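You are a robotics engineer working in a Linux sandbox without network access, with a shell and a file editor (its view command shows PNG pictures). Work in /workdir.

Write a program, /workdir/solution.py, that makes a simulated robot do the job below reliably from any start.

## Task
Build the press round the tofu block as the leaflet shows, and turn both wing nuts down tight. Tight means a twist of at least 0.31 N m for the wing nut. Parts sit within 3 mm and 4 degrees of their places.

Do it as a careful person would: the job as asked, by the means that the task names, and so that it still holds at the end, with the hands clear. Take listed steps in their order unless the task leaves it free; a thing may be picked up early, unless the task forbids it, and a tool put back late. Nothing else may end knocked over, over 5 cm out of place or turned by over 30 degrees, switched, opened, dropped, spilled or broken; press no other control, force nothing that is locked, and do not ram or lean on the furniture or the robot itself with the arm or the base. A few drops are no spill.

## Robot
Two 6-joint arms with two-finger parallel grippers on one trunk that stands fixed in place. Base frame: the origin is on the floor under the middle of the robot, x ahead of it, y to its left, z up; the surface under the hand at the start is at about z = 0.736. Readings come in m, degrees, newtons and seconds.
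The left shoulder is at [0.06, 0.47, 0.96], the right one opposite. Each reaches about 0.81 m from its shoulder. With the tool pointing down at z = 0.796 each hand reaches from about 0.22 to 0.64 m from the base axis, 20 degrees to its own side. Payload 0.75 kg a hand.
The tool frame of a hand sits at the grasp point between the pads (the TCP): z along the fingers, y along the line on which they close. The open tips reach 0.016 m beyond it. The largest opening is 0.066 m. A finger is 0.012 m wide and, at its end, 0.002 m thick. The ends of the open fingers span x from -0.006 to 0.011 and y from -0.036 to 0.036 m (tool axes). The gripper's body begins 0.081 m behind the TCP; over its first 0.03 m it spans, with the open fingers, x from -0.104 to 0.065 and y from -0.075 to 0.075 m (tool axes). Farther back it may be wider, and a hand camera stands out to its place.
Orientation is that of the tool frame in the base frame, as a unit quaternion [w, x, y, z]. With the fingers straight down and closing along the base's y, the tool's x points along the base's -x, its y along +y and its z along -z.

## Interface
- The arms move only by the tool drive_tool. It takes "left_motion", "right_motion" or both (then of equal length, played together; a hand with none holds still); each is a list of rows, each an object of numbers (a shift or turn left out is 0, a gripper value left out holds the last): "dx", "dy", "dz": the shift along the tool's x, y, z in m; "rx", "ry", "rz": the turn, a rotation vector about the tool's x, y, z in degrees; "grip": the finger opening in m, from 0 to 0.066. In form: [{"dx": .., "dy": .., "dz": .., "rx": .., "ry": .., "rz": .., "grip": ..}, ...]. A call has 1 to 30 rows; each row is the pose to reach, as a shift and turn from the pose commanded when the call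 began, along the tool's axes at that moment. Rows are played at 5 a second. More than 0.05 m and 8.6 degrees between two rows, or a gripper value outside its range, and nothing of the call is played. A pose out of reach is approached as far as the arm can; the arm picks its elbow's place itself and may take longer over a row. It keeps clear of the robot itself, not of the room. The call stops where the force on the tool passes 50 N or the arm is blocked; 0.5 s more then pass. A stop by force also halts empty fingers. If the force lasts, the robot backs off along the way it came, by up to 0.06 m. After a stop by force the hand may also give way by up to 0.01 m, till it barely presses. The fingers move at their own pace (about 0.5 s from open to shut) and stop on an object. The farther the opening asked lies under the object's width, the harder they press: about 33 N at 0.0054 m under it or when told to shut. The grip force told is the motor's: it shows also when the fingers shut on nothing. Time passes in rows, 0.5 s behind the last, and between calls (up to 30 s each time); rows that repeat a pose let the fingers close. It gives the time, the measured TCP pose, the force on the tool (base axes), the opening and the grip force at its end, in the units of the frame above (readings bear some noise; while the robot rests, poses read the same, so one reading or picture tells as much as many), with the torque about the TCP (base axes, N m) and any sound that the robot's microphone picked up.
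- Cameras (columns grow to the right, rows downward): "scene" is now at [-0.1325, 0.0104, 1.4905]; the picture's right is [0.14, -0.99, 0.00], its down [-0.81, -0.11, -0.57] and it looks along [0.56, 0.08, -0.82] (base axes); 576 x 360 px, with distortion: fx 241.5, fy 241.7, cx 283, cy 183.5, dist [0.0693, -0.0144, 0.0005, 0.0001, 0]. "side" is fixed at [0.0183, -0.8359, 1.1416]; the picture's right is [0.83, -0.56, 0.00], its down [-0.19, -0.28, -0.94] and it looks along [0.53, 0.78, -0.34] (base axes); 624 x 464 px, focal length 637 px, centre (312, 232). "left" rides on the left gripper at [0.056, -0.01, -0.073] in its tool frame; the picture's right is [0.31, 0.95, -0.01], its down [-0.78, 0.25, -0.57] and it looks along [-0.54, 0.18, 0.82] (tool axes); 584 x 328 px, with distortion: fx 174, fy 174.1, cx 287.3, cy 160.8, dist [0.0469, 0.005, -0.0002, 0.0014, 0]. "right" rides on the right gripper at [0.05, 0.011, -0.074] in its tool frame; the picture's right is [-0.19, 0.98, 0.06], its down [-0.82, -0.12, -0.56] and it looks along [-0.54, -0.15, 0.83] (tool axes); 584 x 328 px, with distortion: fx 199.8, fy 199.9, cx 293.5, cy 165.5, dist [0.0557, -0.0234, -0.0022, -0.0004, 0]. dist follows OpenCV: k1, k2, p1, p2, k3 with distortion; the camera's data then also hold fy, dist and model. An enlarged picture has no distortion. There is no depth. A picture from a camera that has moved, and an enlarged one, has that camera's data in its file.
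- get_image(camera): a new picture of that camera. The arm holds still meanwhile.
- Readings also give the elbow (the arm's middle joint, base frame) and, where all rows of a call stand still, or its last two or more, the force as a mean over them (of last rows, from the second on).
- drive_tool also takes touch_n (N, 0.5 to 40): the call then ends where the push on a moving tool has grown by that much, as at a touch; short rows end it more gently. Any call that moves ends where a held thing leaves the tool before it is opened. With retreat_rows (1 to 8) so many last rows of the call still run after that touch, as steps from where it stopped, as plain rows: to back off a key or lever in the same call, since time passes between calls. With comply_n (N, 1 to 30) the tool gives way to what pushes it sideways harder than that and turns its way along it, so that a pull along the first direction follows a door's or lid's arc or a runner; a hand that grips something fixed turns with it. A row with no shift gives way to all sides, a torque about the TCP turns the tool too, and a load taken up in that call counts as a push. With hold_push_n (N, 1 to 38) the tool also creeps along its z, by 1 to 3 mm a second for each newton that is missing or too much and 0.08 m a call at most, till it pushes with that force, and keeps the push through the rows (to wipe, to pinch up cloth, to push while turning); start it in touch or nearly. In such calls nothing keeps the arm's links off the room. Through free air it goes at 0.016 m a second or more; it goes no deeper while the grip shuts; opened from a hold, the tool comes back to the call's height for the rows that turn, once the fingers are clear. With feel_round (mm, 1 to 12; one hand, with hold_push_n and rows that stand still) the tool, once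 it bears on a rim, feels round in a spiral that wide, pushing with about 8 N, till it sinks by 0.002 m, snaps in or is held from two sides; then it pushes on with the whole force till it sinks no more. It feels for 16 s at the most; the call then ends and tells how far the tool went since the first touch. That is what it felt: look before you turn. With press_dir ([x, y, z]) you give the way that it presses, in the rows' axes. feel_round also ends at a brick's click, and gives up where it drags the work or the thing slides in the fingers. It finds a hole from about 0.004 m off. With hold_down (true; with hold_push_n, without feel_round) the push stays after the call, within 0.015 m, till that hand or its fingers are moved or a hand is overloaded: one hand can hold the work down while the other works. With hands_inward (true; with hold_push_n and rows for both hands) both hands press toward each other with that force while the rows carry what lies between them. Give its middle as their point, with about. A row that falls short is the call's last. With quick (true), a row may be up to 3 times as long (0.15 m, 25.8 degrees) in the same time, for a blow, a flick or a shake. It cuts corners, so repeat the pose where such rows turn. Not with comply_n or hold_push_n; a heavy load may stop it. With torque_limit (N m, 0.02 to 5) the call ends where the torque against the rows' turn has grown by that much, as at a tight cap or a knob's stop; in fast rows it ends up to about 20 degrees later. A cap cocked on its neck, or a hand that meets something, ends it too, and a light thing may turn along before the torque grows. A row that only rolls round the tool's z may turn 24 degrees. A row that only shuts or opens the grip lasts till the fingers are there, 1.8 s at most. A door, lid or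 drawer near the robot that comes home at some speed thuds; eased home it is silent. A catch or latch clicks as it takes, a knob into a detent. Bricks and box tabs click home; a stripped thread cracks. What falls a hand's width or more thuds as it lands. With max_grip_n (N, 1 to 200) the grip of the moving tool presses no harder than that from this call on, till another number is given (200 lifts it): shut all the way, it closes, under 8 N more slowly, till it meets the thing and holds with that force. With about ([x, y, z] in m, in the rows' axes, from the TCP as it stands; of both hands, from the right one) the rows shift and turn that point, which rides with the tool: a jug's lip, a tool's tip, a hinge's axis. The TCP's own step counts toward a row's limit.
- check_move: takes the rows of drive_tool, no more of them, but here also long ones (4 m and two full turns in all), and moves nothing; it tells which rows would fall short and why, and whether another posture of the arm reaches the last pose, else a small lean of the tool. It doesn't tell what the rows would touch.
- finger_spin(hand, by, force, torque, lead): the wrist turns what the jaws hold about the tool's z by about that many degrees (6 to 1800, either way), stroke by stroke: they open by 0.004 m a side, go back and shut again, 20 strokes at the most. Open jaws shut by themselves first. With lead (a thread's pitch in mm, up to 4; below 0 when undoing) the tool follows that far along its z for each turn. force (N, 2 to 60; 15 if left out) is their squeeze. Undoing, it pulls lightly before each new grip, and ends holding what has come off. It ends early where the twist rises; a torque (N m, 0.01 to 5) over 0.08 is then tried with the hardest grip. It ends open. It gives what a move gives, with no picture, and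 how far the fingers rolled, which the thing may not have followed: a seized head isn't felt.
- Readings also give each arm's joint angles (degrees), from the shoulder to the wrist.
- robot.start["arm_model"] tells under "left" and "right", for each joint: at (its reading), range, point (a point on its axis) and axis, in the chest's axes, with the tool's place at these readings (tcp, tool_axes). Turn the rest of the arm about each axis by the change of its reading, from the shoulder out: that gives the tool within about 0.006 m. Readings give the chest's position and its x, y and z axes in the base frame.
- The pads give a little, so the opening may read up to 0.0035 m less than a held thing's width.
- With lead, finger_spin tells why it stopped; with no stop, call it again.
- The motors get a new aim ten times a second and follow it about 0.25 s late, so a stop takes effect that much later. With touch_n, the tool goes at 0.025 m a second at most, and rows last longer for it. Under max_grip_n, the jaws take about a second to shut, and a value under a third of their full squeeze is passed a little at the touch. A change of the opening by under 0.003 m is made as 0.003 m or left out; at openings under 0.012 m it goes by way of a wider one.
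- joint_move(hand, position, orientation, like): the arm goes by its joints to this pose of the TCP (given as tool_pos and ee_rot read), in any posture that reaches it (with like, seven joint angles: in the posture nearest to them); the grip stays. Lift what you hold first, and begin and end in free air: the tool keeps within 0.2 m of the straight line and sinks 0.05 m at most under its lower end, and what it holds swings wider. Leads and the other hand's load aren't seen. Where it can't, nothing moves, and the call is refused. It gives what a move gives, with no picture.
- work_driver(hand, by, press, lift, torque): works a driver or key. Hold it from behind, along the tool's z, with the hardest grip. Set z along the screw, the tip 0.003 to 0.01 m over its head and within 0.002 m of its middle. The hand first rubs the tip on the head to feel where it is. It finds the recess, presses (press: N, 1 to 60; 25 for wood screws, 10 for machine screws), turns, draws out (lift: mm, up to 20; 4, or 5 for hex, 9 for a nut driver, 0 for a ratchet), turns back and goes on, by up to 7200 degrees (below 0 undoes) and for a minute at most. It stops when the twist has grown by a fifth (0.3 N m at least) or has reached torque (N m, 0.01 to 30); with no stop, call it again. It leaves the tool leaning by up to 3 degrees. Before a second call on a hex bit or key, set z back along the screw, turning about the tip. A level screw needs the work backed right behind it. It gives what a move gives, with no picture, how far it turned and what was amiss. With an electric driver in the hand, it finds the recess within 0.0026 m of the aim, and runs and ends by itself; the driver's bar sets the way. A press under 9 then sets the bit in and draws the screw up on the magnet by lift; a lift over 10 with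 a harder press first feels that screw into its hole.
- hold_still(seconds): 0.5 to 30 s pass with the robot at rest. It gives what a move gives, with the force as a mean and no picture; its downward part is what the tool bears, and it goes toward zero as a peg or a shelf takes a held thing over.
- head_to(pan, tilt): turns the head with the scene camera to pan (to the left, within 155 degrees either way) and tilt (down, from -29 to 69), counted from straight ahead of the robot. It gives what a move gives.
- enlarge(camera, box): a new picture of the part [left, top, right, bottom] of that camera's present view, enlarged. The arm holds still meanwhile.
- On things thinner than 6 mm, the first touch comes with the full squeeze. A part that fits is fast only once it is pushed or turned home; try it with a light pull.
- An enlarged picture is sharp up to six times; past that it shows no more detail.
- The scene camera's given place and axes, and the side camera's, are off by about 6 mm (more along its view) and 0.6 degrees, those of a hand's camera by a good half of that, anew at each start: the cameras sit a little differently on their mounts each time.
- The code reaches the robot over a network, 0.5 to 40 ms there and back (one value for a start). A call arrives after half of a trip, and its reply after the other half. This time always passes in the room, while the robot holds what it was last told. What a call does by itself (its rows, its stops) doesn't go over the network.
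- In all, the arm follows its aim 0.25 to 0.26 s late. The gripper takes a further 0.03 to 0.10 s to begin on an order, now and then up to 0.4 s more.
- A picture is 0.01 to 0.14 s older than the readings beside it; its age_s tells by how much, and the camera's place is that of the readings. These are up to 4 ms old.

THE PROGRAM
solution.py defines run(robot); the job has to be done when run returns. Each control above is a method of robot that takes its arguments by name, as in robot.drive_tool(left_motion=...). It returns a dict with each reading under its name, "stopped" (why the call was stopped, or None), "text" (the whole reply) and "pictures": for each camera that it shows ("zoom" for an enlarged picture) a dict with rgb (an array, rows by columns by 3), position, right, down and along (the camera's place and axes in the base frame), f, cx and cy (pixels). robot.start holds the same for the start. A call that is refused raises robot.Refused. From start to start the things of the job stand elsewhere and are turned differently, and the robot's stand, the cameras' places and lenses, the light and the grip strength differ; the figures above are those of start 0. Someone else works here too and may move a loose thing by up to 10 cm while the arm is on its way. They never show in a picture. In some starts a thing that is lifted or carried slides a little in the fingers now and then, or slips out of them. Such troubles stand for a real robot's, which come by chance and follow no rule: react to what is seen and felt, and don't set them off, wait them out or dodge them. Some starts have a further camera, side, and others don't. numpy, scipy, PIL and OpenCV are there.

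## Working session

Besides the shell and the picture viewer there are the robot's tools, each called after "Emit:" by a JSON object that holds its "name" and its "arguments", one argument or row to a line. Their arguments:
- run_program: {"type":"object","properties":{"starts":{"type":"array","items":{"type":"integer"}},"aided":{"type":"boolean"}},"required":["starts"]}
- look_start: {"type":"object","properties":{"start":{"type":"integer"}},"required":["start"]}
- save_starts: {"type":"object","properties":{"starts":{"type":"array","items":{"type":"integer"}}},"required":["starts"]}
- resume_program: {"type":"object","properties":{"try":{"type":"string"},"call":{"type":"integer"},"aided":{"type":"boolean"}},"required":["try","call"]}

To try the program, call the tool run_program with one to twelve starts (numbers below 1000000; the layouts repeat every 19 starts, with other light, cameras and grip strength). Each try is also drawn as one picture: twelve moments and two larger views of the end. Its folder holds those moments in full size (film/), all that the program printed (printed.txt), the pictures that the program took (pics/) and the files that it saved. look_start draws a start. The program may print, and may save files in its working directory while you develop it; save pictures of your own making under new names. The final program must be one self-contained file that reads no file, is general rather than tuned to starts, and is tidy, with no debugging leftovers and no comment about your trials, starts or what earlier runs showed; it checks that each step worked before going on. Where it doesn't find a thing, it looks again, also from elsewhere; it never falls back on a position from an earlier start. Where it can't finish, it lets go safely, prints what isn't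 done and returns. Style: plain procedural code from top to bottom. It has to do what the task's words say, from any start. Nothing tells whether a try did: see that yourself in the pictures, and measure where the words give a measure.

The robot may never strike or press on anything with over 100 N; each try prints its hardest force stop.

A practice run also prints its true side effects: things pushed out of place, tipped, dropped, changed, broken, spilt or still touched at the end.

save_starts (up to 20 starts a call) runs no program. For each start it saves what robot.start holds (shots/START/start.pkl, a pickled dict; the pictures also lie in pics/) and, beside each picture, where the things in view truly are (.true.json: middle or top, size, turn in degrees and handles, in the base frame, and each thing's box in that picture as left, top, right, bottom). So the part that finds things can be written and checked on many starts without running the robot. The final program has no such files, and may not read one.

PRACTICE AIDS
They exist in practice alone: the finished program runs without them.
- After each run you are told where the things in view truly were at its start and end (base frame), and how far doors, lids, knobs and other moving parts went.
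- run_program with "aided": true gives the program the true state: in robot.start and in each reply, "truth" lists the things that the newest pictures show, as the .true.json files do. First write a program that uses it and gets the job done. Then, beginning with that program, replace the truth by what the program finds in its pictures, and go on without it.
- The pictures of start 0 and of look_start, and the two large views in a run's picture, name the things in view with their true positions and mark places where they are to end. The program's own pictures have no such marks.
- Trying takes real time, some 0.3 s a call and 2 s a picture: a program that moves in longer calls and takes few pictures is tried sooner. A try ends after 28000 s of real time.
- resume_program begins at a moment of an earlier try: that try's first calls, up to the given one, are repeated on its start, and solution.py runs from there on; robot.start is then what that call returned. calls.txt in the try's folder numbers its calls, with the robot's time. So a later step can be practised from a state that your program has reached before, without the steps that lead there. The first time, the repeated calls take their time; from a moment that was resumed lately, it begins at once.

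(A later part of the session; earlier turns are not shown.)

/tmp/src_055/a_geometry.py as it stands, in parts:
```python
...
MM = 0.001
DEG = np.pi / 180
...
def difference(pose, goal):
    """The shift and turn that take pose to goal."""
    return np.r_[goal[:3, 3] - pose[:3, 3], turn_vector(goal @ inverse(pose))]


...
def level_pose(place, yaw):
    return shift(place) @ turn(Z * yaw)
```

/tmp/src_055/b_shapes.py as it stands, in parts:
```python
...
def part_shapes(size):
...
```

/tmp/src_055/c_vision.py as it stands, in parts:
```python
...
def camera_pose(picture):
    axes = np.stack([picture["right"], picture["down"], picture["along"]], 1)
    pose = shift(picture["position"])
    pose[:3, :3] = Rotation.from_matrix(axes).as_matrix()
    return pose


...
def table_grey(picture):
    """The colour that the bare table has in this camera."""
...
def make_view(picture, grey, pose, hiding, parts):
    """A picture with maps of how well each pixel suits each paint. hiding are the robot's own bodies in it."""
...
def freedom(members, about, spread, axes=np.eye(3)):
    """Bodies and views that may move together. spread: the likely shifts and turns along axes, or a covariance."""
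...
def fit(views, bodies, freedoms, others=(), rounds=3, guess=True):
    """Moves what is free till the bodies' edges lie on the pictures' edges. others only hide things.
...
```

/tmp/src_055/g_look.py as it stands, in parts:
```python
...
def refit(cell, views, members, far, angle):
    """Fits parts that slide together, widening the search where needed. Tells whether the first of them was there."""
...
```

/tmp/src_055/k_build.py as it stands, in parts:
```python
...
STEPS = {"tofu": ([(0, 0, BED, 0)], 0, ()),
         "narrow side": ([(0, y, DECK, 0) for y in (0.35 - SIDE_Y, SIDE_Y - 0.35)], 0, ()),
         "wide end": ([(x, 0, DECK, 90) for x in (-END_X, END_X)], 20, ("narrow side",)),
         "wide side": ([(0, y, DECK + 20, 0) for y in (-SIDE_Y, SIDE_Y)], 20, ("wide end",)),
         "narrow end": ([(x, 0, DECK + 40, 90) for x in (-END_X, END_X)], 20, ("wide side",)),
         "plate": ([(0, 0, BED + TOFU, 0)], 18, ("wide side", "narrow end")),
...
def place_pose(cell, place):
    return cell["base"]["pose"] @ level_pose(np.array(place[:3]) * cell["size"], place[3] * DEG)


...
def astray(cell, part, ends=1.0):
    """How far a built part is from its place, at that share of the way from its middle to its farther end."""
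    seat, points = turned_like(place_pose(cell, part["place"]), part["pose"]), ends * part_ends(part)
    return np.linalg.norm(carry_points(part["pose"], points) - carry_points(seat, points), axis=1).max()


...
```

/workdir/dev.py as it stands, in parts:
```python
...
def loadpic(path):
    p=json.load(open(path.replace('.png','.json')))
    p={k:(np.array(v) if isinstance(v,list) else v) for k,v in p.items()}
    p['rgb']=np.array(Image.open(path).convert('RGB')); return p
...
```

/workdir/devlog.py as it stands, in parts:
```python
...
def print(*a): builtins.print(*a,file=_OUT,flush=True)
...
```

View /tmp/m.png

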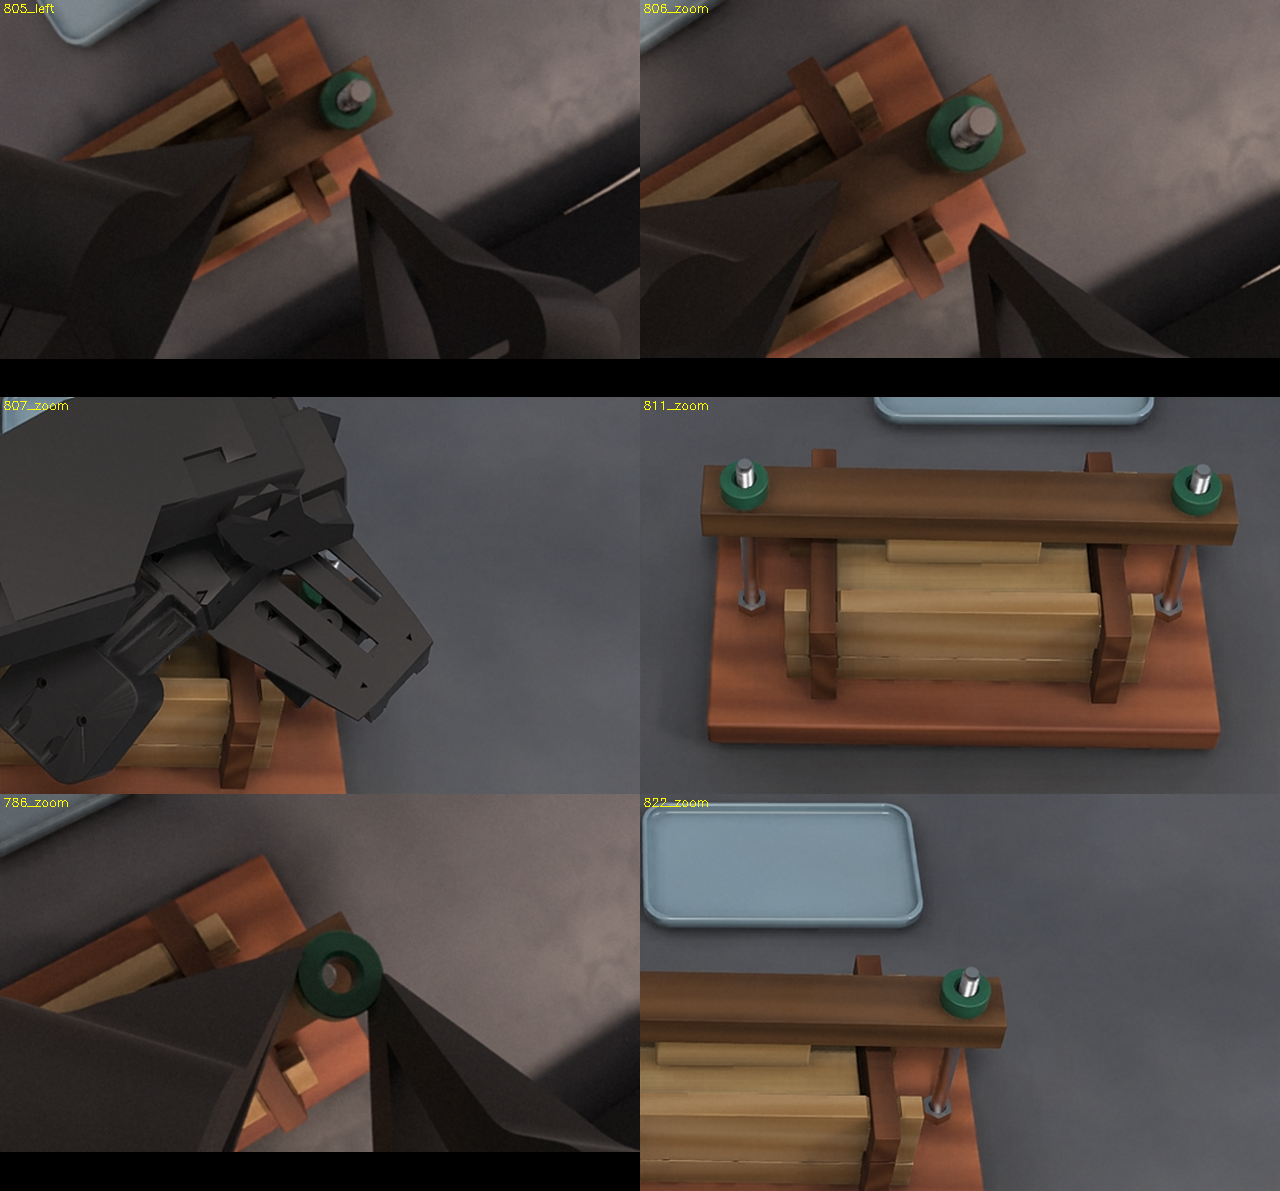

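```bash
cd /workdir; sed -n 1,130p src/b_shapes.py; sed -n 147,180p src/b_shapes.py; cat src/d_search.py; grep -n "def loadpic" -A12 dev.py; ls runs/058_start260/pics | grep png | sort -n | head -8
```

```text
# ---------------------------------------------------------------- shapes
# A shape is drawn in mm, with x along its length and its origin under its middle. It has lines (edges that can be
# seen) and solids (convex pieces that hide things and can be bumped into). A body is a shape with a pose.

PLAIN, WOOD, WHITE, GREEN, BLUE, BLACK, ANY = range(7)
PALE = ("tofu", "narrow side", "wide side", "plate", "nut")
DECK, BED, ROD_X, ROD_TOP = 22, 26, 103, 138
SIDE_Y, END_X, BOARD, NOTCH_WIDTH, NOTCH_DEPTH = 35, 67, 12, 13.5, 10.3
TOFU, PLATE, BAR, COLLAR, HUB = 40, 34, 18, 10, 10
WING_SPAN, WING, DISH_FLOOR, TIP = 42, 3.7, 4, 16


def new_shape():
    return dict(lines=[], solids=[])


def add_line(shape, a, b, face1, face2, radius, paint, trust=1.0):
    """A straight edge between two faces, rounded with that radius."""
    a, b, face1, face2 = (np.array(v, float) for v in (a, b, face1, face2))
    size = length(b - a)
    along = (b - a) / size
    gap = min(radius + 0.7, size / 2)
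    steps = np.linspace(gap, size - gap, max(1, int(size - 2 * gap)))
    core = a + steps[:, None] * along - radius * (face1 + face2) / max(1 + face1 @ face2, 0.2)
    shape["lines"].append((core, along, face1, face2, radius, paint, trust))


def add_solid(shape, corners, paint, radius=0.0):
    corners = np.array(corners, float)
    planes = np.unique(np.round(ConvexHull(corners).equations, 5), axis=0)
    shape["solids"].append(dict(corners=corners, planes=planes, paint=paint, skin=0.2 + 0.35 * radius))


def box_corners(low, high):
    return [(x, y, z) for x in (low[0], high[0]) for y in (low[1], high[1]) for z in (low[2], high[2])]


def add_outline(shape, outline, width, radius, paint, trust=1.0):
    """The edges of an anticlockwise outline in x and z that is drawn out along y."""
    corners = np.array([(x, 0, z) for x, z in outline], float)
    ways = unit(np.roll(corners, -1, 0) - corners)
    faces = np.cross(Y, ways)
    for i, a in enumerate(corners):
        b = corners[(i + 1) % len(corners)]
        for side in (Y, -Y):
            add_line(shape, a + side * width / 2, b + side * width / 2, faces[i], side, radius, paint, trust)
        if faces[i - 1] @ ways[i] < 0:
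            add_line(shape, a - Y * width / 2, a + Y * width / 2, faces[i - 1], faces[i], radius, paint, trust)


def add_block(shape, long, wide, foot, top, radius, paint, trust=1.0):
    half = long / 2
    add_outline(shape, [(-half, foot), (half, foot), (half, top), (-half, top)], wide, radius, paint, trust)
    add_solid(shape, box_corners((-half, -wide / 2, foot), (half, wide / 2, top)), paint, radius)


def ring_ways(count):
    angles = np.arange(count) * 2 * np.pi / count
    return np.stack([np.cos(angles), np.sin(angles), 0 * angles], 1)


def add_circle(shape, middle, size, face, sense, radius, paint, trust=1.0):
    """A round edge on a face: the rim of a disc (sense 1) or of a hole (sense -1)."""
    ways = ring_ways(int(8 * size))
    core = np.array(middle) + ways * size - radius * (face + sense * ways)
    for part in np.array_split(np.arange(len(ways)), 6):
        shape["lines"].append((core[part], np.cross(Z, ways[part]), face, sense * ways[part], radius, paint, trust))


def add_round(shape, x, size, foot, top, paint, trust=1.0):
    """An upright cylinder with its two flanks."""
    steps = np.linspace(foot + 1.5, top - 1.5, int(top - foot - 2))
    for along in (Z, -Z):
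        shape["lines"].append((X * x + steps[:, None] * Z, along, 0 * Z, 0 * Z, size, paint, trust))
    add_solid(shape, [X * x + way * size + Z * z for way in ring_ways(12) for z in (foot, top)], paint, 1.0)


def distinct_ways(ways):
    return np.unique(np.round(ways * np.sign(ways @ [1, 0.31, 0.17])[:, None], 4), axis=0)


def finished(shape, size):
    """The shape in metres (size is that of one drawn mm), with its lines as arrays of samples."""
    lines = shape["lines"]
    result = dict(solids=[], edges=np.eye(3), size=size, pale=False)
    for solid in shape["solids"]:
        corners = solid["corners"] * size
        result["solids"].append(dict(corners=corners, planes=solid["planes"] * [1, 1, 1, size], paint=solid["paint"],
                                     skin=solid["skin"] * size, middle=corners.mean(0),
                                     span=np.linalg.norm(corners - corners.mean(0), axis=1).max()))
    result["corners"] = np.concatenate([solid["corners"] for solid in result["solids"]])
    result["firsts"] = np.cumsum([0] + [len(solid["corners"]) for solid in result["solids"]])[:-1]
    result["faces"] = distinct_ways(np.concatenate([solid["planes"][:, :3] for solid in result["solids"]]))
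    result["span"] = np.linalg.norm(result["corners"], axis=1).max()
    result["top"] = result["corners"][:, 2].max()
    if lines:
        for column, name in enumerate(("core", "along", "face1", "face2")):
            result[name] = np.concatenate([np.broadcast_to(line[column], line[0].shape) for line in lines])
        for column, name in enumerate(("radius", "paint", "trust"), 4):
            result[name] = np.concatenate([np.full(len(line[0]), line[column]) for line in lines])
        result["line"] = np.concatenate([np.full(len(line[0]), i) for i, line in enumerate(lines)])
        result["step"] = np.concatenate([np.arange(len(line[0])) - len(line[0]) // 2 for line in lines])
        result["core"] = result["core"] * size
        result["radius"] = result["radius"] * size
    return result


def box_shape(low, high):
    shape = new_shape()
    add_solid(shape, box_corners(low, high), ANY)
    return finished(shape, MM)


def board_shape(notch_at, high, below, above):
    shape = new_shape()
    half, t = notch_at + 1.5 * BOARD, BOARD / 2
    inner, outer = notch_at - NOTCH_WIDTH / 2, notch_at + NOTCH_WIDTH / 2
    rims = []
    for notched in (below, above):
        notch = [(-outer, 0), (-outer, NOTCH_DEPTH), (-inner, NOTCH_DEPTH), (-inner, 0)] if notched else []
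        rims.append([(-half, 0)] + notch + [(-x, z) for x, z in notch[::-1]] + [(half, 0)])
    add_outline(shape, rims[0] + [(-x, high - z) for x, z in rims[1]], BOARD, 0.7, WOOD)
    add_solid(shape, box_corners((-half, -t, NOTCH_DEPTH * below), (half, t, high - NOTCH_DEPTH * above)), WOOD)
    for low, top in ((-half, -outer), (-inner, inner), (outer, half)):
        add_solid(shape, box_corners((low, -t, 0), (top, t, high)), WOOD, 0.7)
    return shape


def dish_shape():

def part_shapes(size):
    kinds = ("base", "plate", "bar", "collar", "nut", "tofu guard", "bar guard")
    shapes = {kind: new_shape() for kind in kinds}
    shapes["tofu"] = tofu_shape(50)
    shapes["narrow side"] = board_shape(END_X, 20, False, True)
    shapes["wide end"] = board_shape(SIDE_Y, 40, True, True)
    shapes["wide side"] = board_shape(END_X, 40, True, True)
    shapes["narrow end"] = board_shape(SIDE_Y, 20, True, False)
    add_block(shapes["base"], 244, 136, 4, DECK, 2.0, WOOD)
    add_block(shapes["base"], 120, 57, DECK, BED, 0.3, WOOD, 0.5)
    add_block(shapes["plate"], 119, 55, 0, 12, 1.5, WOOD)
    add_block(shapes["plate"], 72, 24, 12, PLATE, 1.5, WOOD)
    add_block(shapes["bar"], 244, 28, 0, BAR, 0.8, WOOD)
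    add_solid(shapes["tofu guard"], box_corners((-57, -26, TOFU - 8), (57, 26, TOFU + 1.5)), ANY)
    add_solid(shapes["bar guard"], box_corners((-122, -14, -BED - TOFU - PLATE), (122, 14, 0)), ANY)
    for side in (-1, 1):
        x = side * ROD_X
        add_round(shapes["base"], x, 3.8, DECK + 6, ROD_TOP, ANY)
        add_circle(shapes["base"], (x, 0, ROD_TOP), 3.8, Z, 1, 1.0, ANY, 0.5)
        add_solid(shapes["base"], [X * x + way * 7.5 + Z * z for way in ring_ways(6) for z in (DECK, DECK + 6)], ANY)
        add_circle(shapes["bar"], (x, 0, BAR), 4.8, Z, -1, 0.0, WOOD, 0.5)
        wing = [(7.6, 1.4), (11.5, 1.4), (20.9, 10.6), (20.9, 19.6), (13, 19.8), (7.6, 11)]
        wing = [(side * along, z) for along, z in wing][::side]
        add_outline(shapes["nut"], wing, WING, 0.3, WOOD)
        add_solid(shapes["nut"], [(along, y, z) for along, z in wing for y in (-WING / 2, WING / 2)], WOOD)
    for kind, paint, radius, hole, high in (("collar", GREEN, 10.8, 4.7, COLLAR), ("nut", WOOD, 8.25, 4.2, HUB)):
        add_round(shapes[kind], 0, radius, 0, high, paint)
        add_circle(shapes[kind], Z * high, radius, Z, 1, 0.7, paint)
        add_circle(shapes[kind], Z * 0, radius, -Z, 1, 0.7, paint)
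        add_circle(shapes[kind], Z * high, hole, Z, -1, 0.0, paint, 0.4)
    return {kind: dict(finished(shape, size), pale=kind in PALE) for kind, shape in shapes.items()}


# ---------------------------------------------------------------- searching for parts

NEAR, FAR, ASIDE = 0.24, 0.85, 0.6


def values_at(view, image, points):
    pixels = (project(view, points)[0] + 0.5).clip(0, np.array(image.shape[::-1]) - 1).astype(int)
    return image[pixels[..., 1], pixels[..., 0]]


def changed_pixels(view, earlier):
    """How surely each pixel has changed since an earlier view of the same camera."""
    scale = view["f"] / earlier["f"]
    zoom = np.c_[scale * np.eye(2), view["centre"] - scale * earlier["centre"]]
    before = cv2.warpAffine(earlier["tones"], zoom, view["valid"].shape[::-1])
    shared = before[..., 0] > 0.1
    if shared.sum() < 1000:
        return 0
    rest = view["tones"] - before * np.median(view["tones"][shared, 0] / before[shared, 0])
    rest = cv2.GaussianBlur(rest - np.median(rest[shared], 0), (0, 0), 1.5)
    return shared * ramp(np.linalg.norm(rest, axis=2) / (before[..., 0] + 0.3), 0.05, 0.12)


def colour_maps(view, shape, known):
    """Where the view shows the shape's paint though no known body explains it, and where it does so or may hide it."""
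    paint = shape["paint"][0]
    explained = covered_by(view, [body for body in known if body["shape"]["paint"][0] == paint])
    if paint == WOOD:
        paleness = ramp(view["tones"][..., 2] / view["tones"][..., 1].clip(0.05), -0.15, 0.02)
        alike = covered_by(view, [body for body in known if body["shape"]["pale"] == shape["pale"]])
        explained = explained * np.maximum(alike, abs(shape["pale"] - paleness))
    clear = view["valid"] & ~covered_by(view, view["hiding"])
    fresh = view["paints"][..., paint] * clear * (1 - explained * (1 - view.get("changed", 0)))
    return fresh, np.maximum(fresh, 0.55 * (covered_by(view, known) | ~clear))


def outline_of(shape):
    """Points just inside and just outside the shape's edges, and the faces that meet there."""
    bisector = shape["face1"] + shape["face2"]
    usable = np.flatnonzero(bisector.any(1) & (shape["paint"] == shape["paint"][0]) & (shape["trust"] == 1))
    some = np.random.default_rng(0).permutation(usable)[:140]
    step = np.clip(shape["span"] / 8, 2 * MM, 4 * MM)
    edge = shape["core"][some] + shape["radius"][some, None] * bisector[some]
    return dict(inner=edge - 0.5 * step * bisector[some], outer=edge + 0.8 * step * bisector[some], step=step,
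                face1=shape["face1"][some], face2=shape["face2"][some])


def outline_scores(view, fresh, possible, outline, poses):
    """How well the outline suits the colours in the view, for each of these poses."""
    axes = poses[:, :3, :3]
    inside, outside = (outline[name] @ axes.swapaxes(1, 2) + poses[:, None, :3, 3] for name in ("inner", "outer"))
    sight = (inside - view["pose"][:3, 3]) @ axes
    rim = (sight * outline["face1"]).sum(2) * (sight * outline["face2"]).sum(2) < 0
    suits = values_at(view, possible, inside) * (1 - 0.7 * values_at(view, fresh, outside))
    return (suits * rim).sum(1) / (rim.sum(1) + 1)


def lying_poses(shape, states):
    """Poses from rows of: x and y of the shape's middle, its height over the table, its turn, pitch and roll."""
    poses = np.tile(np.eye(4), (len(states), 1, 1))
    poses[:, :3, :3] = Rotation.from_euler("ZYX", states[:, 3:]).as_matrix()
    poses = poses @ shift(-Z * shape["top"] / 2)
    poses[:, :3, 3] += np.c_[states[:, :2], TABLE + states[:, 2].clip(0) - lowest(shape, poses)]
    return poses


def level_guesses(view, shape, height, roll, known):
    """Scores and poses in which the shape, so high over the table and rolled so, would suit the view."""
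    outline, (fresh, possible) = outline_of(shape), colour_maps(view, shape, known)
    step = outline["step"]
    places = np.mgrid[NEAR:FAR:step, -ASIDE:ASIDE:step, 0:1].reshape(3, -1).T
    yaws = np.arange(0, 2 * np.pi if roll else np.pi, step / shape["span"])
    rests = lying_poses(shape, np.array([(0, 0, height, yaw, 0, roll) for yaw in yaws]))
    middle = carry_points(rests[0], outline["inner"].mean(0))
    places = places[values_at(view, cv2.dilate(fresh, np.ones((15, 15), np.uint8)), places + middle * Z) > 0.4]
    guesses = []
    for rest in rests:
        cover = values_at(view, possible, places[:, None] + carry_points(rest, outline["inner"][:14])).mean(1)
        best = np.argsort(-cover)[:min(400, (cover > 0.45).sum())]
        poses = np.tile(rest, (len(best), 1, 1))
        poses[:, :3, 3] += places[best]
        scores = outline_scores(view, fresh, possible, outline, poses)
        guesses += [(scores[i], poses[i]) for i in np.argsort(-scores)[:12] if scores[i] > 0.35]
    return guesses


def tumbled_guesses(views, shape, middle, known):
    """Scores and poses of any slant near that point, improved by random steps till they suit all the views."""
    random, outline = np.random.default_rng(0), outline_of(shape)
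    maps = [colour_maps(view, shape, known) for view in views]
    up = views[0]["pose"][:3, 3] - middle
    places = (random.normal(middle, 0.25 * shape["span"], (6000, 3)) * [1, 1, 0]
              + np.outer(0.1 * random.random(6000) ** 3, up / up[2]))
    states = np.c_[places, random.uniform(0, 2 * np.pi, 6000), np.zeros(6000),
                   random.choice([0, 90, 90, 125, 180], 6000) * DEG].reshape(100, 60, 6)
    scale = np.r_[1, 1, 1, 1 / shape["span"], 1 / shape["span"], 1 / shape["top"]]
    for spread in np.geomspace(1.5, 0.2, 30) * outline["step"]:
        poses = lying_poses(shape, states.reshape(-1, 6))
        scores = np.mean([outline_scores(view, fresh, (fresh + possible) / 2, outline, poses)
                          for view, (fresh, possible) in zip(views, maps)], 0).reshape(100, -1)
        best = states[np.arange(100), scores.argmax(1)]
        states = best[:, None] + random.normal(0, spread * scale, (100, 10, 6)) * (np.arange(10) > 0)[:, None]
    return list(zip(scores.max(1), lying_poses(shape, best)))


def same_place(pose, other, radius):
    turned = np.sqrt(max(0, 1 - (pose[:3, 0] @ other[:3, 0]) ** 2)) + length(pose[:3, 2] - other[:3, 2])
    return length(pose[:3, 3] - other[:3, 3]) + turned * radius < 0.1 * radius + 9 * MM


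def fitted_guesses(views, shape, guesses, known, tries, tumbled=False):
    """Bodies fitted to the views from the best guesses that differ, the likeliest first."""
    spread = np.r_[3, 3, 3 * tumbled, np.r_[tumbled / shape["top"], np.r_[tumbled, 1] / shape["span"]] * 4] * MM
    tried, found = [], []
    for score, pose in sorted(guesses, key=lambda guess: -guess[0]):
        if len(tried) < tries and not any(same_place(pose, other, shape["span"]) for other in tried):
            tried.append(pose)
            body = dict(shape=shape, pose=pose, score=score)
            fit(views, [body], [freedom([body], centre_of(body), spread, pose[:3, :3])], known)
            body["merit"] = 0.75 * body["match"] + 0.25 * score
            found.append(body)
    return sorted(found, key=lambda body: -body["merit"])


def search(views, shape, height, known, tries):
    """The bodies of this shape that the views seem to show standing so high over the table, the likeliest first."""
    guesses = [guess for view in views for guess in level_guesses(view, shape, height, 0, known)]
    return fitted_guesses(views, shape, guesses, known, tries)



def tumbled_search(views, shape, middle, known):
    """The bodies of this shape that seem to lie anyhow near that point. The likeliest is also tried rolled over."""
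    found = fitted_guesses(views, shape, tumbled_guesses(views, shape, middle, known), known, 8, True)
    rolled = [(body["score"], body["pose"] @ turn(X * roll * DEG, Z * shape["top"] / 2))
              for body in found[:1] for roll in range(30, 360, 30) if 0.6 < body["match"] < 0.95]
    return found + fitted_guesses(views, shape, rolled, known, 11, True)

10:def loadpic(path):
11-    p=json.load(open(path.replace('.png','.json')))
12-    p={k:(np.array(v) if isinstance(v,list) else v) for k,v in p.items()}
13-    p['rgb']=np.array(Image.open(path).convert('RGB')); return p
14-import cv2
15-def loadsrc(*names):
16-    G={}
17-    exec(compile(''.join(open(f).read() for f in sorted(glob.glob('/workdir/src/*.py')) if not names or os.path.basename(f)[0] in names),'SRC','exec'),G)
18-    return G
19-NAME={'press base':'base','tofu block':'tofu','narrow side board':'narrow side','wide side board':'wide side','narrow end board':'narrow end','wide end board':'wide end','pressing plate':'plate','cross bar':'bar','press collar':'collar','wing nut':'nut'}
20-def overlay(G,view,bodies,others=(),up=2,crop=None):
21-    im=cv2.resize(view['rgb'],None,fx=up,fy=up,interpolation=cv2.INTER_CUBIC)
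22-    s=G['visible_samples'](view,list(bodies),list(others)+view.get('hiding',[]),4)
000_left.png
000_right.png
000_scene.png
000_side.png
006_scene.png
007_zoom.png
008_zoom.png
009_zoom.png
```

```bash
cd /workdir; export PYTHONPATH=$PYTHONPATH:/workdir; cat > /tmp/c1.py <<'EOF'
from hs import *
np.set_printoptions(suppress=True, linewidth=200, precision=1)
R='runs/058_start260/pics/'
p0=loadpic(R+'006_scene.png'); grey=table_grey(p0)
for size in (0.935,0.945):
    cell=dict(size=size*MM,shapes=part_shapes(size*MM),built=[])
    cell['base']=base=dict(kind='base',shape=cell['shapes']['base'],pose=level_pose((0.345,-0.064,0.748),-91*DEG))
    for kind in list(STEPS)[:-1]:
        for place in STEPS[kind][0]: cell['built'].append(dict(kind=kind,shape=cell['shapes'][kind],pose=place_pose(cell,place),place=place))
    cell['parts']=[base]+cell['built']
    pic=loadpic(R+'811_zoom.png'); v=make_view(pic,grey,camera_pose(pic),[],cell['parts'])
    for k in range(2): fit([v],cell['parts'],[freedom([v],base['pose'][:3,3],[6*MM]*3+[.6*DEG]*3)])
    print(size,'view',v['match'])
    for c in cell['built'][-2:]:
        ok=refit(cell,[v],[c],MM,DEG); print('  ',ok,c['match'],c['seen'],astray(cell,c)/MM,astray(cell,c,0)/MM,difference(place_pose(cell,c['place']),c['pose'])/np.r_[[MM]*3,[DEG]*3])
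EOF
python /tmp/c1.py; grep -n "def turned_like" -A12 src/a_geometry.py; cat s.py; sed -n 1,120p src/l_nuts.py
```

```text
0.935 view 0.919737801009187
   True 0.8989051746871118 50 0.30347757832153854 0.30318247287276323 [ 0.1  0.3  0.   0.   0.  -0. ]
   True 0.9657323941254521 52 1.1517669582632 1.151433417547306 [-0.4  1.1  0.   0.   0.  -0. ]
0.945 view 0.9232185603457498
   True 0.9027157867401417 51 0.3217304263568322 0.3213200582226513 [ 0.1  0.3  0.   0.   0.  -0. ]
   True 0.9700657685749187 49 1.1601802708342341 1.1598547180494743 [-0.4  1.1  0.   0.   0.  -0. ]
84:def turned_like(seat, pose):
85-    """The seat, turned end for end if the pose is."""
86-    return seat @ turn(Z * np.pi * (pose[:3, 0] @ seat[:3, 0] < 0))
87-
88-
89-def offset_from(pose, seat):
90-    return difference(turned_like(seat, pose), pose)
91-
92-
93-def between(pose, goal, share):
94-    return twist(difference(pose, goal) * share, pose[:3, 3]) @ pose
95-
96-
T0=time.time(); _do_step=do_step; _run=run
def do_step(cell,*a):
    if time.time()-T0>5400: raise RuntimeError("dev time")
    _do_step(cell,*a); save(cell)
def run(robot):
    import traceback
    ROB[0]=Log(robot)
    try: _run(ROB[0]); truth(CELL[0],say)
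    except Exception as e: print(traceback.format_exc()); say('EXC',repr(e)[:200])
    T=[l for l in open('out.txt') if l.startswith(('Trouble','Not done','The press'))]
    say('built',len(CELL[0]['built']),'real %.0f'%(time.time()-T0),*[l.strip()[:70] for l in T[-7:]])

# ---------------------------------------------------------------- the wing nuts
# Under a slanting bar the tofu and the plate creep aside, so both nuts start turned alike and get the same turns.
# While they run free, the fingers' edges push the wings round, which hardly stirs the press. Near their seats they are
# turned together by the wing tips, a grip that slips before it does harm. In the end the edges slowly push them tight.

TIGHT, FRICTION = 0.31, 0.55
WANTED_TWIST, IDLE_TWIST, TWIST_PER_ANGLE = TIGHT + FRICTION, 0.17, 0.41 / DEG
FEED, NEARLY_DOWN = 1.25 / (2 * np.pi), 1.8 * MM
ROD_TIP = ROD_TOP - (BED + TOFU + PLATE + BAR + COLLAR)
EDGE_LEAD = 40 * DEG
# The openings in mm to which the fingers close on a nut: quickly, gently, firmly.
BY_EDGES, BY_TIPS, BY_HUB = (24, 24, 24), (WING_SPAN + 10, WING_SPAN - 9, WING_SPAN - 9), (26.5, 13.5, 13.5)


def built_nuts(cell):
    return [part for part in cell["built"] if part["kind"] == "nut"]


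def nut_height(cell, nut):
    return (nut["pose"] - place_pose(cell, nut["place"]))[2, 3]


def heading_of(joints):
    return joints[5] - joints[0]


def wing_grip(nut):
    return nut["pose"] @ level_pose(Z * (TIP + 5) * MM, 90 * DEG) @ turn(Y * np.pi)


def wing_heading(nut, near):
    """The heading, near the given one, at which the hand closes on the wing tips."""
    return near + wrap(heading_of(joints_for(nut["arm"], wing_grip(nut))) - near, np.pi)


def round_nut(nut, heading):
    return wing_grip(nut) @ turn(Z * (heading - heading_of(joints_for(nut["arm"], wing_grip(nut)))))


def note_turn(nut, heading):
    """Notes that the nut has turned with its hand from that heading on."""
    angle = heading_of(nut["arm"]["joints"]) - heading
    nut["turned"] += angle
    nut["pose"] = nut["pose"] @ level_pose(-Z * FEED * nut["shape"]["size"] * angle, -angle)


def roll_hands(cell, nuts, headings, pace=19 * DEG, **options):
    """Rolls the nuts' hands to these headings. Tells whether they got there."""
    arms = [nut["arm"] for nut in nuts]
    turns = [(heading - heading_of(arm["command"])) * np.eye(6)[5] for arm, heading in zip(arms, headings)]
    shares = np.linspace(0, 1, int(np.abs(turns).max() / pace) + 2)[1:, None]
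    try:
        play(cell, [(arm, arm["command"] + shares * whole) for arm, whole in zip(arms, turns)], **options)
    except Failed:
        return False
    return True


def start_nut(cell, arm, aim):
    """Sets the nut on its rod's tip and turns it as far as the wrist goes. Tells whether it resists a light pull."""
    nut, middle = arm["held"], [arm["hold"][:3, 3]]
    nut.update(place=aim["place"], arm=arm, turned=0, starts=[], seated=False, resisted=0)
    headings = heading_of(arm["command"]) + np.linspace(0, HIGHEST[5] - arm["command"][5], 6)
    for heading in [*headings, None]:
        seat = level_pose(place_pose(cell, nut["place"])[:3, 3], yaw_of(hand_pose(arm) @ arm["hold"]))
        goal = seat @ inverse(arm["hold"])
        if heading is not None:
            height = sink(cell, arm, goal, middle, 5 * MM)
            print('   start', height / MM)
            steer(cell, arm, goal, middle, 0, 1.2 * MM * (height > (ROD_TIP - 0.5) * cell["size"]))
            roll_hands(cell, [nut], [heading], 8 * DEG)
    note_turn(nut, headings[0])
    rest = hand_pose(arm)
    step_to(cell, arm, shift(Z * 6 * MM) @ rest, middle, False)
    see_load(cell, arm, 2)
    print('   PULL %.1f %.1f seen %.1f' % (height_over(arm, goal, middle) / MM, height_over(arm, rest, middle) / MM, nut_height(cell, nut) / MM), cell['robot'].last[arm['side'] + '_contact_force'])
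    lifted = height_over(arm, rest, middle) > 3 * MM
    if nut_height(cell, nut) > (ROD_TIP + (0.3 if lifted else 3)) * cell["size"]:
        step_to(cell, arm, shift(Z * 0.02) @ goal, middle)
        roll_hands(cell, [nut], headings[:1])
        return False
    step_to(cell, arm, shift(Z * MM) @ rest, middle, False)
    set_grip(cell, arm, OPEN)
    arm["held"] = None
    look_at_nut(cell, nut)
    rise(cell, arm)
    return True


def look_at_nut(cell, nut, trust=1.0):
    """Sees how the nut is turned and at what height it must have started. Its height is corrected by that share."""
    axis, height, yaw = place_pose(cell, nut["place"])[:2, 3], nut["pose"][2, 3], yaw_of(nut["pose"])
    for guess in yaw + np.r_[0, 45, -45, 90] * DEG:
        nut["pose"] = level_pose(np.r_[axis, height], guess)
        if look(cell, nut["arm"], nut, [0.3 * MM, 0.3 * MM, 1.5 * MM, 0, 0, 6 * DEG]) and nut["match"] > 0.72:
            print('   NUT h %.2f' % (nut_height(cell, nut) / MM), nut['arm']['side'], 'base', cell["base"]["pose"][:2, 3] / MM, '%.1f' % (yaw_of(cell["base"]["pose"]) / DEG))
            nut["turned"] += wrap(yaw - yaw_of(nut["pose"]), np.pi)
            nut["starts"].append(nut_height(cell, nut) + FEED * cell["size"] * nut["turned"])
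            nut["pose"] = shift(Z * (1 - trust) * (height - nut["pose"][2, 3])) @ nut["pose"]
            return
    nut["pose"] = level_pose(np.r_[axis, height], yaw)
    raise Failed("a nut is not seen on its rod")


def centre_on(cell, nut):
    arm = nut["arm"]
    goal, tips = round_nut(nut, heading_of(arm["joints"])), [Z * 0.01]
    if abs(height_over(arm, goal, tips)) > 1.3 * MM or abs(level_misses(arm, goal, tips)).max() > 2.5 * MM:
        line_up(cell, arm, goal, tips, 1.1 * MM, False)
    else:
        centre(cell, arm, goal, tips, 1.1 * MM, 0.5)


def reach_nut(cell, nut):
    arm = nut["arm"]
    arm["grip"] = OPEN
    travel(cell, arm, joints_for(arm, shift(Z * HOVER) @ round_nut(nut, 0)))
    look_at_nut(cell, nut)
    line_up(cell, arm, shift(Z * 4 * MM) @ round_nut(nut, 0), [FINGERTIP], 2 * MM)
```

```bash
cd /workdir; export PYTHONPATH=$PYTHONPATH:/workdir; rm -rf /tmp/src_058; cp -r src /tmp/src_058
grep -h "PLACED collar" runs/04[34]*/out.txt runs/039*/out.txt | awk '{gsub(/[\[\]]/," "); print $3,$4,$5,$6,$7}' | sort -k3 -n | sed -n '1,3p;30,33p;60,80p'; echo; grep -l "held thing left" runs/*/out.txt | head -20; grep -h -B2 "Trouble.*held thing left" runs/*/out.txt | cut -c1-110 | head -70; cat devlog.py | head -70
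```

```text
-0.4 0.8 -0. 1. -0.5
0.4 1.2 -0. 1.2 -0.6
0.8 0.3 -0. -0.3 -1.6
-0.9 -0.4 0.4 -0.3 0.1
-1.1 0.6 0.4 0.4 0.9
0.1 -0.2 0.4 0.9 -0.2
0.3 0.4 0.4 -0.4 0.1
-0.9 0.5 0.8 0.6 -0.4
0.4 0.7 0.8 0.2 -0.4
-0.4 1.3 0.9 0.1 -0.2
-0.8 0. 0.9 0.8 -0.6
-1.2 1.2 0.9 1.3 1.4
-0.9 0.1 1. 0.5 0.6
0.2 0.6 1.2 1.2 0.7
-0.4 0.4 1.4 0.7 0.8
-0.4 -0.5 1.5 1. -1.9

runs/020_start0/out.txt
runs/021_start0/out.txt
runs/021_start6/out.txt
runs/023_start6/out.txt
runs/024_start1/out.txt
runs/024_start5/out.txt
runs/024_start7/out.txt
runs/025_start20/out.txt
runs/025_start22/out.txt
runs/025_start23/out.txt
runs/025_start25/out.txt
runs/025_start26/out.txt
runs/026_start23/out.txt
runs/027_start20/out.txt
runs/027_start21/out.txt
runs/028_start19/out.txt
runs/028_start21/out.txt
runs/028_start27/out.txt
runs/028_start38/out.txt
runs/028_start39/out.txt
   aim (-67, 0, 22, 90) 0.0
  [196] STOP drive_tool stopped in row 8 (right hand): the held thing left the tool; the commanded pose is now
Trouble: the right arm did not get there: stopped in row 8 (right hand): the held thing left the tool; the com
--
   pick miss [-0.4  0.4 -0.8  0.1 -0.3 -0.2] opening 3.2 of 2.97
  [65] STOP drive_tool stopped in row 18 (right hand): the held thing left the tool; the commanded pose is now
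Trouble: stopped in row 18 (right hand): the held thing left the tool; the commanded pose is now the measured 
--
   aim (0, 35, 42, 0) 0.0
  [311] STOP drive_tool stopped in row 5 (left hand): the held thing left the tool; the commanded pose is now 
Trouble: stopped in row 5 (left hand): the held thing left the tool; the commanded pose is now the measured on
--
   aim (0, 0, 66, 0) 0.0
  [146] STOP drive_tool stopped in row 6 (right hand): the held thing left the tool; the commanded pose is now
Trouble: stopped in row 6 (right hand): the held thing left the tool; the commanded pose is now the measured o
--
  [1200] STOP drive_tool stopped in row 2 (left hand): the held thing left the tool; the commanded pose is now
  [1201] STOP joint_move stopped (left hand): the held thing left the tool; the commanded pose is now the meas
Trouble: stopped in row 2 (left hand): the held thing left the tool; the commanded pose is now the measured on
--
      centre [-0.3 -0.5 -1.2 -0.4  0.4 -0.2] 0.8
  [1488] STOP drive_tool stopped in row 2 (right hand): the held thing left the tool; the commanded pose is no
Trouble: stopped in row 2 (right hand): the held thing left the tool; the commanded pose is now the measured o
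--
Trouble: the tofu has slid in the fingers.
  [135] STOP drive_tool stopped in row 1 (right hand): the held thing left the tool; the commanded pose is now
Trouble: stopped in row 1 (right hand): the held thing left the tool; the commanded pose is now the measured o
--
   aim (0, 0, 26, 0) 0.0
  [92] STOP drive_tool stopped in row 7 (left hand): the held thing left the tool; the commanded pose is now t
Trouble: stopped in row 7 (left hand): the held thing left the tool; the commanded pose is now the measured on
--
   pick miss [ 0.2  0.4  0.9  0.2 -0.6 -0.4] opening 43.1 of 44.23970981945444
  [880] STOP drive_tool stopped in row 7 (right hand): the held thing left the tool; the commanded pose is now
Trouble: stopped in row 7 (right hand): the held thing left the tool; the commanded pose is now the measured o
--
      centre [-0.2 -0.6  1.9 -0.2  0.3 -0.1] 0.7
  [68] STOP drive_tool stopped in row 4 (right hand): the held thing left the tool; the commanded pose is now 
Trouble: stopped in row 4 (right hand): the held thing left the tool; the commanded pose is now the measured o
--
   pick miss [ 0.2  0.7 -1.   0.  -0.2 -0.1] opening 3.3 of 2.91
  [94] STOP drive_tool stopped in row 11 (right hand): the held thing left the tool; the commanded pose is now
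Trouble: stopped in row 11 (right hand): the held thing left the tool; the commanded pose is now the measured 
--
   pick miss [ 0.8  0.6  3.  -0.3 -0.3  0.1] opening 45.1 of 49.69389061222399
  [126] STOP drive_tool stopped in row 9 (right hand): the held thing left the tool; the commanded pose is now
Trouble: stopped in row 9 (right hand): the held thing left the tool; the commanded pose is now the measured o
--
   pick miss [ 0.1  0.4 -0.9 -0.2 -0.3 -0.1] opening 45.6 of 51.714212046461355
  [89] STOP drive_tool stopped in row 9 (right hand): the held thing left the tool; the commanded pose is now 
Trouble: stopped in row 9 (right hand): the held thing left the tool; the commanded pose is now the measured o
--
   aim (-103, 0, 118, 0) 0.05467752072480112
  [437] STOP drive_tool stopped in row 7 (left hand): the held thing left the tool; the commanded pose is now 
Trouble: stopped in row 7 (left hand): the held thing left the tool; the commanded pose is now the measured on
--
   pick miss [ 0.9  0.4 -0.8  0.3 -0.1 -0.1] opening 3.2 of 3.0300000000000007
  [86] STOP drive_tool stopped in row 20 (right hand): the held thing left the tool; the commanded pose is now
Trouble: stopped in row 20 (right hand): the held thing left the tool; the commanded pose is now the measured 
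--
      centre [ 0.5  0.6  1.6  0.5 -0.2 -0. ] 0.9
  [66] STOP drive_tool stopped in row 2 (right hand): the held thing left the tool; the commanded pose is now 
Trouble: stopped in row 2 (right hand): the held thing left the tool; the commanded pose is now the measured o
--
      centre [-0.1  0.2  1.6  0.1 -0.4  0.1] 0.3
  [151] STOP drive_tool stopped in row 1 (left hand): the held thing left the tool; the commanded pose is now 
Trouble: stopped in row 1 (left hand): the held thing left the tool; the commanded pose is now the measured on
--
   spot 0.86519890657814 True [405.  225.    0.3] [-83.2   0.    3. ]
  [166] STOP drive_tool stopped in row 8 (left hand): the held thing left the tool; the commanded pose is now 
import pickle, time
np.set_printoptions(suppress=True, linewidth=200, precision=1)
U6=np.r_[[MM]*3,[DEG]*3]
class Log:
    def __init__(s, robot):
        s.robot=robot; s.start=robot.start; s.Refused=robot.Refused; s.n=globals().get('CALL',0); s.last=None
        s.f=open('log.pkl','wb'); s.rec('start',{},robot.start)
    def rec(s,name,kw,r):
        r=dict(r); r['n']=s.n; r['pictures']={k:{a:b for a,b in v.items() if a!='rgb'} for k,v in r.get('pictures',{}).items()}
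        pickle.dump((name,kw,r),s.f); s.f.flush()
    def __getattr__(s,name):
        if name.startswith('__'): raise AttributeError(name)
        def f(**kw):
            s.n+=1
            r=getattr(s.robot,name)(**kw); s.rec(name,kw,r)
            if 'time' in r: s.last=r
            if r.get('stopped'): print('  [%d] STOP'%s.n,name,r['stopped'])
            snd=[k+': '+str(v) for k,v in r.items() if 'sound' in k.lower() or 'heard' in k.lower() or 'out of reach' in k]
            if snd: print('  [%d]'%s.n,snd)
            return r
        return f
import zlib, base64, builtins
_OUT=open('out.txt','w')
def print(*a): builtins.print(*a,file=_OUT,flush=True)
def say(*a): print(*a); builtins.print(*a)
_fit_hand=fit_hand; ROB=[None]; _make_view=make_view
def make_view(picture,grey,pose,*a):
    v=_make_view(picture,grey,pose,*a); v['rgb']=undistorted(picture,pose)[0].clip(0,255).astype(np.uint8); return v
def _overlay(view,bodies,others):
    im=cv2.resize(view['rgb'],None,fx=2,fy=2,interpolation=cv2.INTER_CUBIC)
    s=visible_samples(view,list(bodies),list(others)+view.get('hiding',[]),5)
    for p,c in zip(s['pixel'],s['crease']):
        q=((p+0.5)*2-0.5).round().astype(int)
        im[max(q[1],0):q[1]+2,max(q[0],0):q[0]+2]=(0,255,255) if c else (255,0,255)
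    return im
def fit_hand(arm,own,other,bodies,freedoms,others=()):
    P=true_pose(arm,own[0]['joints']); r=_fit_hand(arm,own,other,bodies,freedoms,others)
    if freedoms:
        n=ROB[0].n; t=freedoms[-1]['members'][0]
        for i,v in enumerate(own+other): cv2.imwrite('look%03d_%d.jpg'%(n,i),_overlay(v,bodies,others)[...,::-1])
        print('  [%d] look'%n,t['kind'],'m %.2f/%d'%(t['match'],t['seen']),'views',*['%.2f'%v['match'] for v in own+other],'hand',(difference(P,r[0])/U6).round(1),'moved',(freedoms[-1]['basis']@freedoms[-1]['amount']/U6).round(1))
    return r
KIND={'tofu block':'tofu','narrow side board':'narrow side','wide end board':'wide end','wide side board':'wide side','narrow end board':'narrow end','pressing plate':'plate','cross bar':'bar','press collar':'collar','wing nut':'nut'}
def truth(cell,out=None):
    if 'truth' not in cell['robot'].start: return
    T=cell['robot'].get_image(camera='scene')['truth']; b=[t for t in T if t['name']=='press base']
    if not b: return
    B=inverse(level_pose(np.r_[b[0]['centre'][:2],b[0]['foot_top_z'][0]],b[0]['yaw']*DEG)); r=[]
    for t in T:
        k=KIND.get(t['name']); p=carry_points(B,np.r_[t['centre'][:2],t['foot_top_z'][0]])
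        if k and abs(p[0])<.135 and abs(p[1])<.075:
            d,pl=min((((p-np.array(pl[:3])*cell['size'])/MM,pl) for pl in STEPS[k][0]),key=lambda d:length(d[0])); a=wrap(t['yaw']-b[0]['yaw']-pl[3],180)*(k not in('nut','collar'))
            r.append(''.join(w[0] for w in k.split())+(' %.1f'%length(d) if length(d)<2.3 and abs(a)<3 else ' !(%.1f %.1f %.1f %.0f)'%(*d,a)))
    (out or print)('   TRUE yaw',b[0]['yaw'],*r)
def save(cell):
    truth(cell)
    c={k:v for k,v in cell.items() if k not in('robot','shapes','press view')}; sh=[p.pop('shape') for p in cell['parts']]
    c['sizes']=[s['size'] for s in sh]
    open('cell%03d.pkl'%cell['robot'].n,'wb').write(pickle.dumps(c)); print('  checkpoint',cell['robot'].n)
    for p,s in zip(cell['parts'],sh): p['shape']=s
def reshape(cell):
    cell['shapes']=part_shapes(cell['size'])
    for p,s in zip(cell['parts'],cell['sizes']): p['shape']=finished(dish_shape(),s) if p['kind']=='dish' else cell['shapes'][p['kind']]
_new_cell=new_cell; CELL=[None]
def new_cell(robot):
    if 'STATE' in globals():
        cell,pics=pickle.loads(zlib.decompress(base64.b64decode(STATE))); cell['robot']=robot; reshape(cell); cell.setdefault('rebuilt',False)
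        robot.start=dict(robot.start,pictures={k:dict(v,rgb=np.zeros(v['rgb'],np.uint8)) for k,v in pics.items()})
    else: cell=_new_cell(robot)
    CELL[0]=cell; return cell
```

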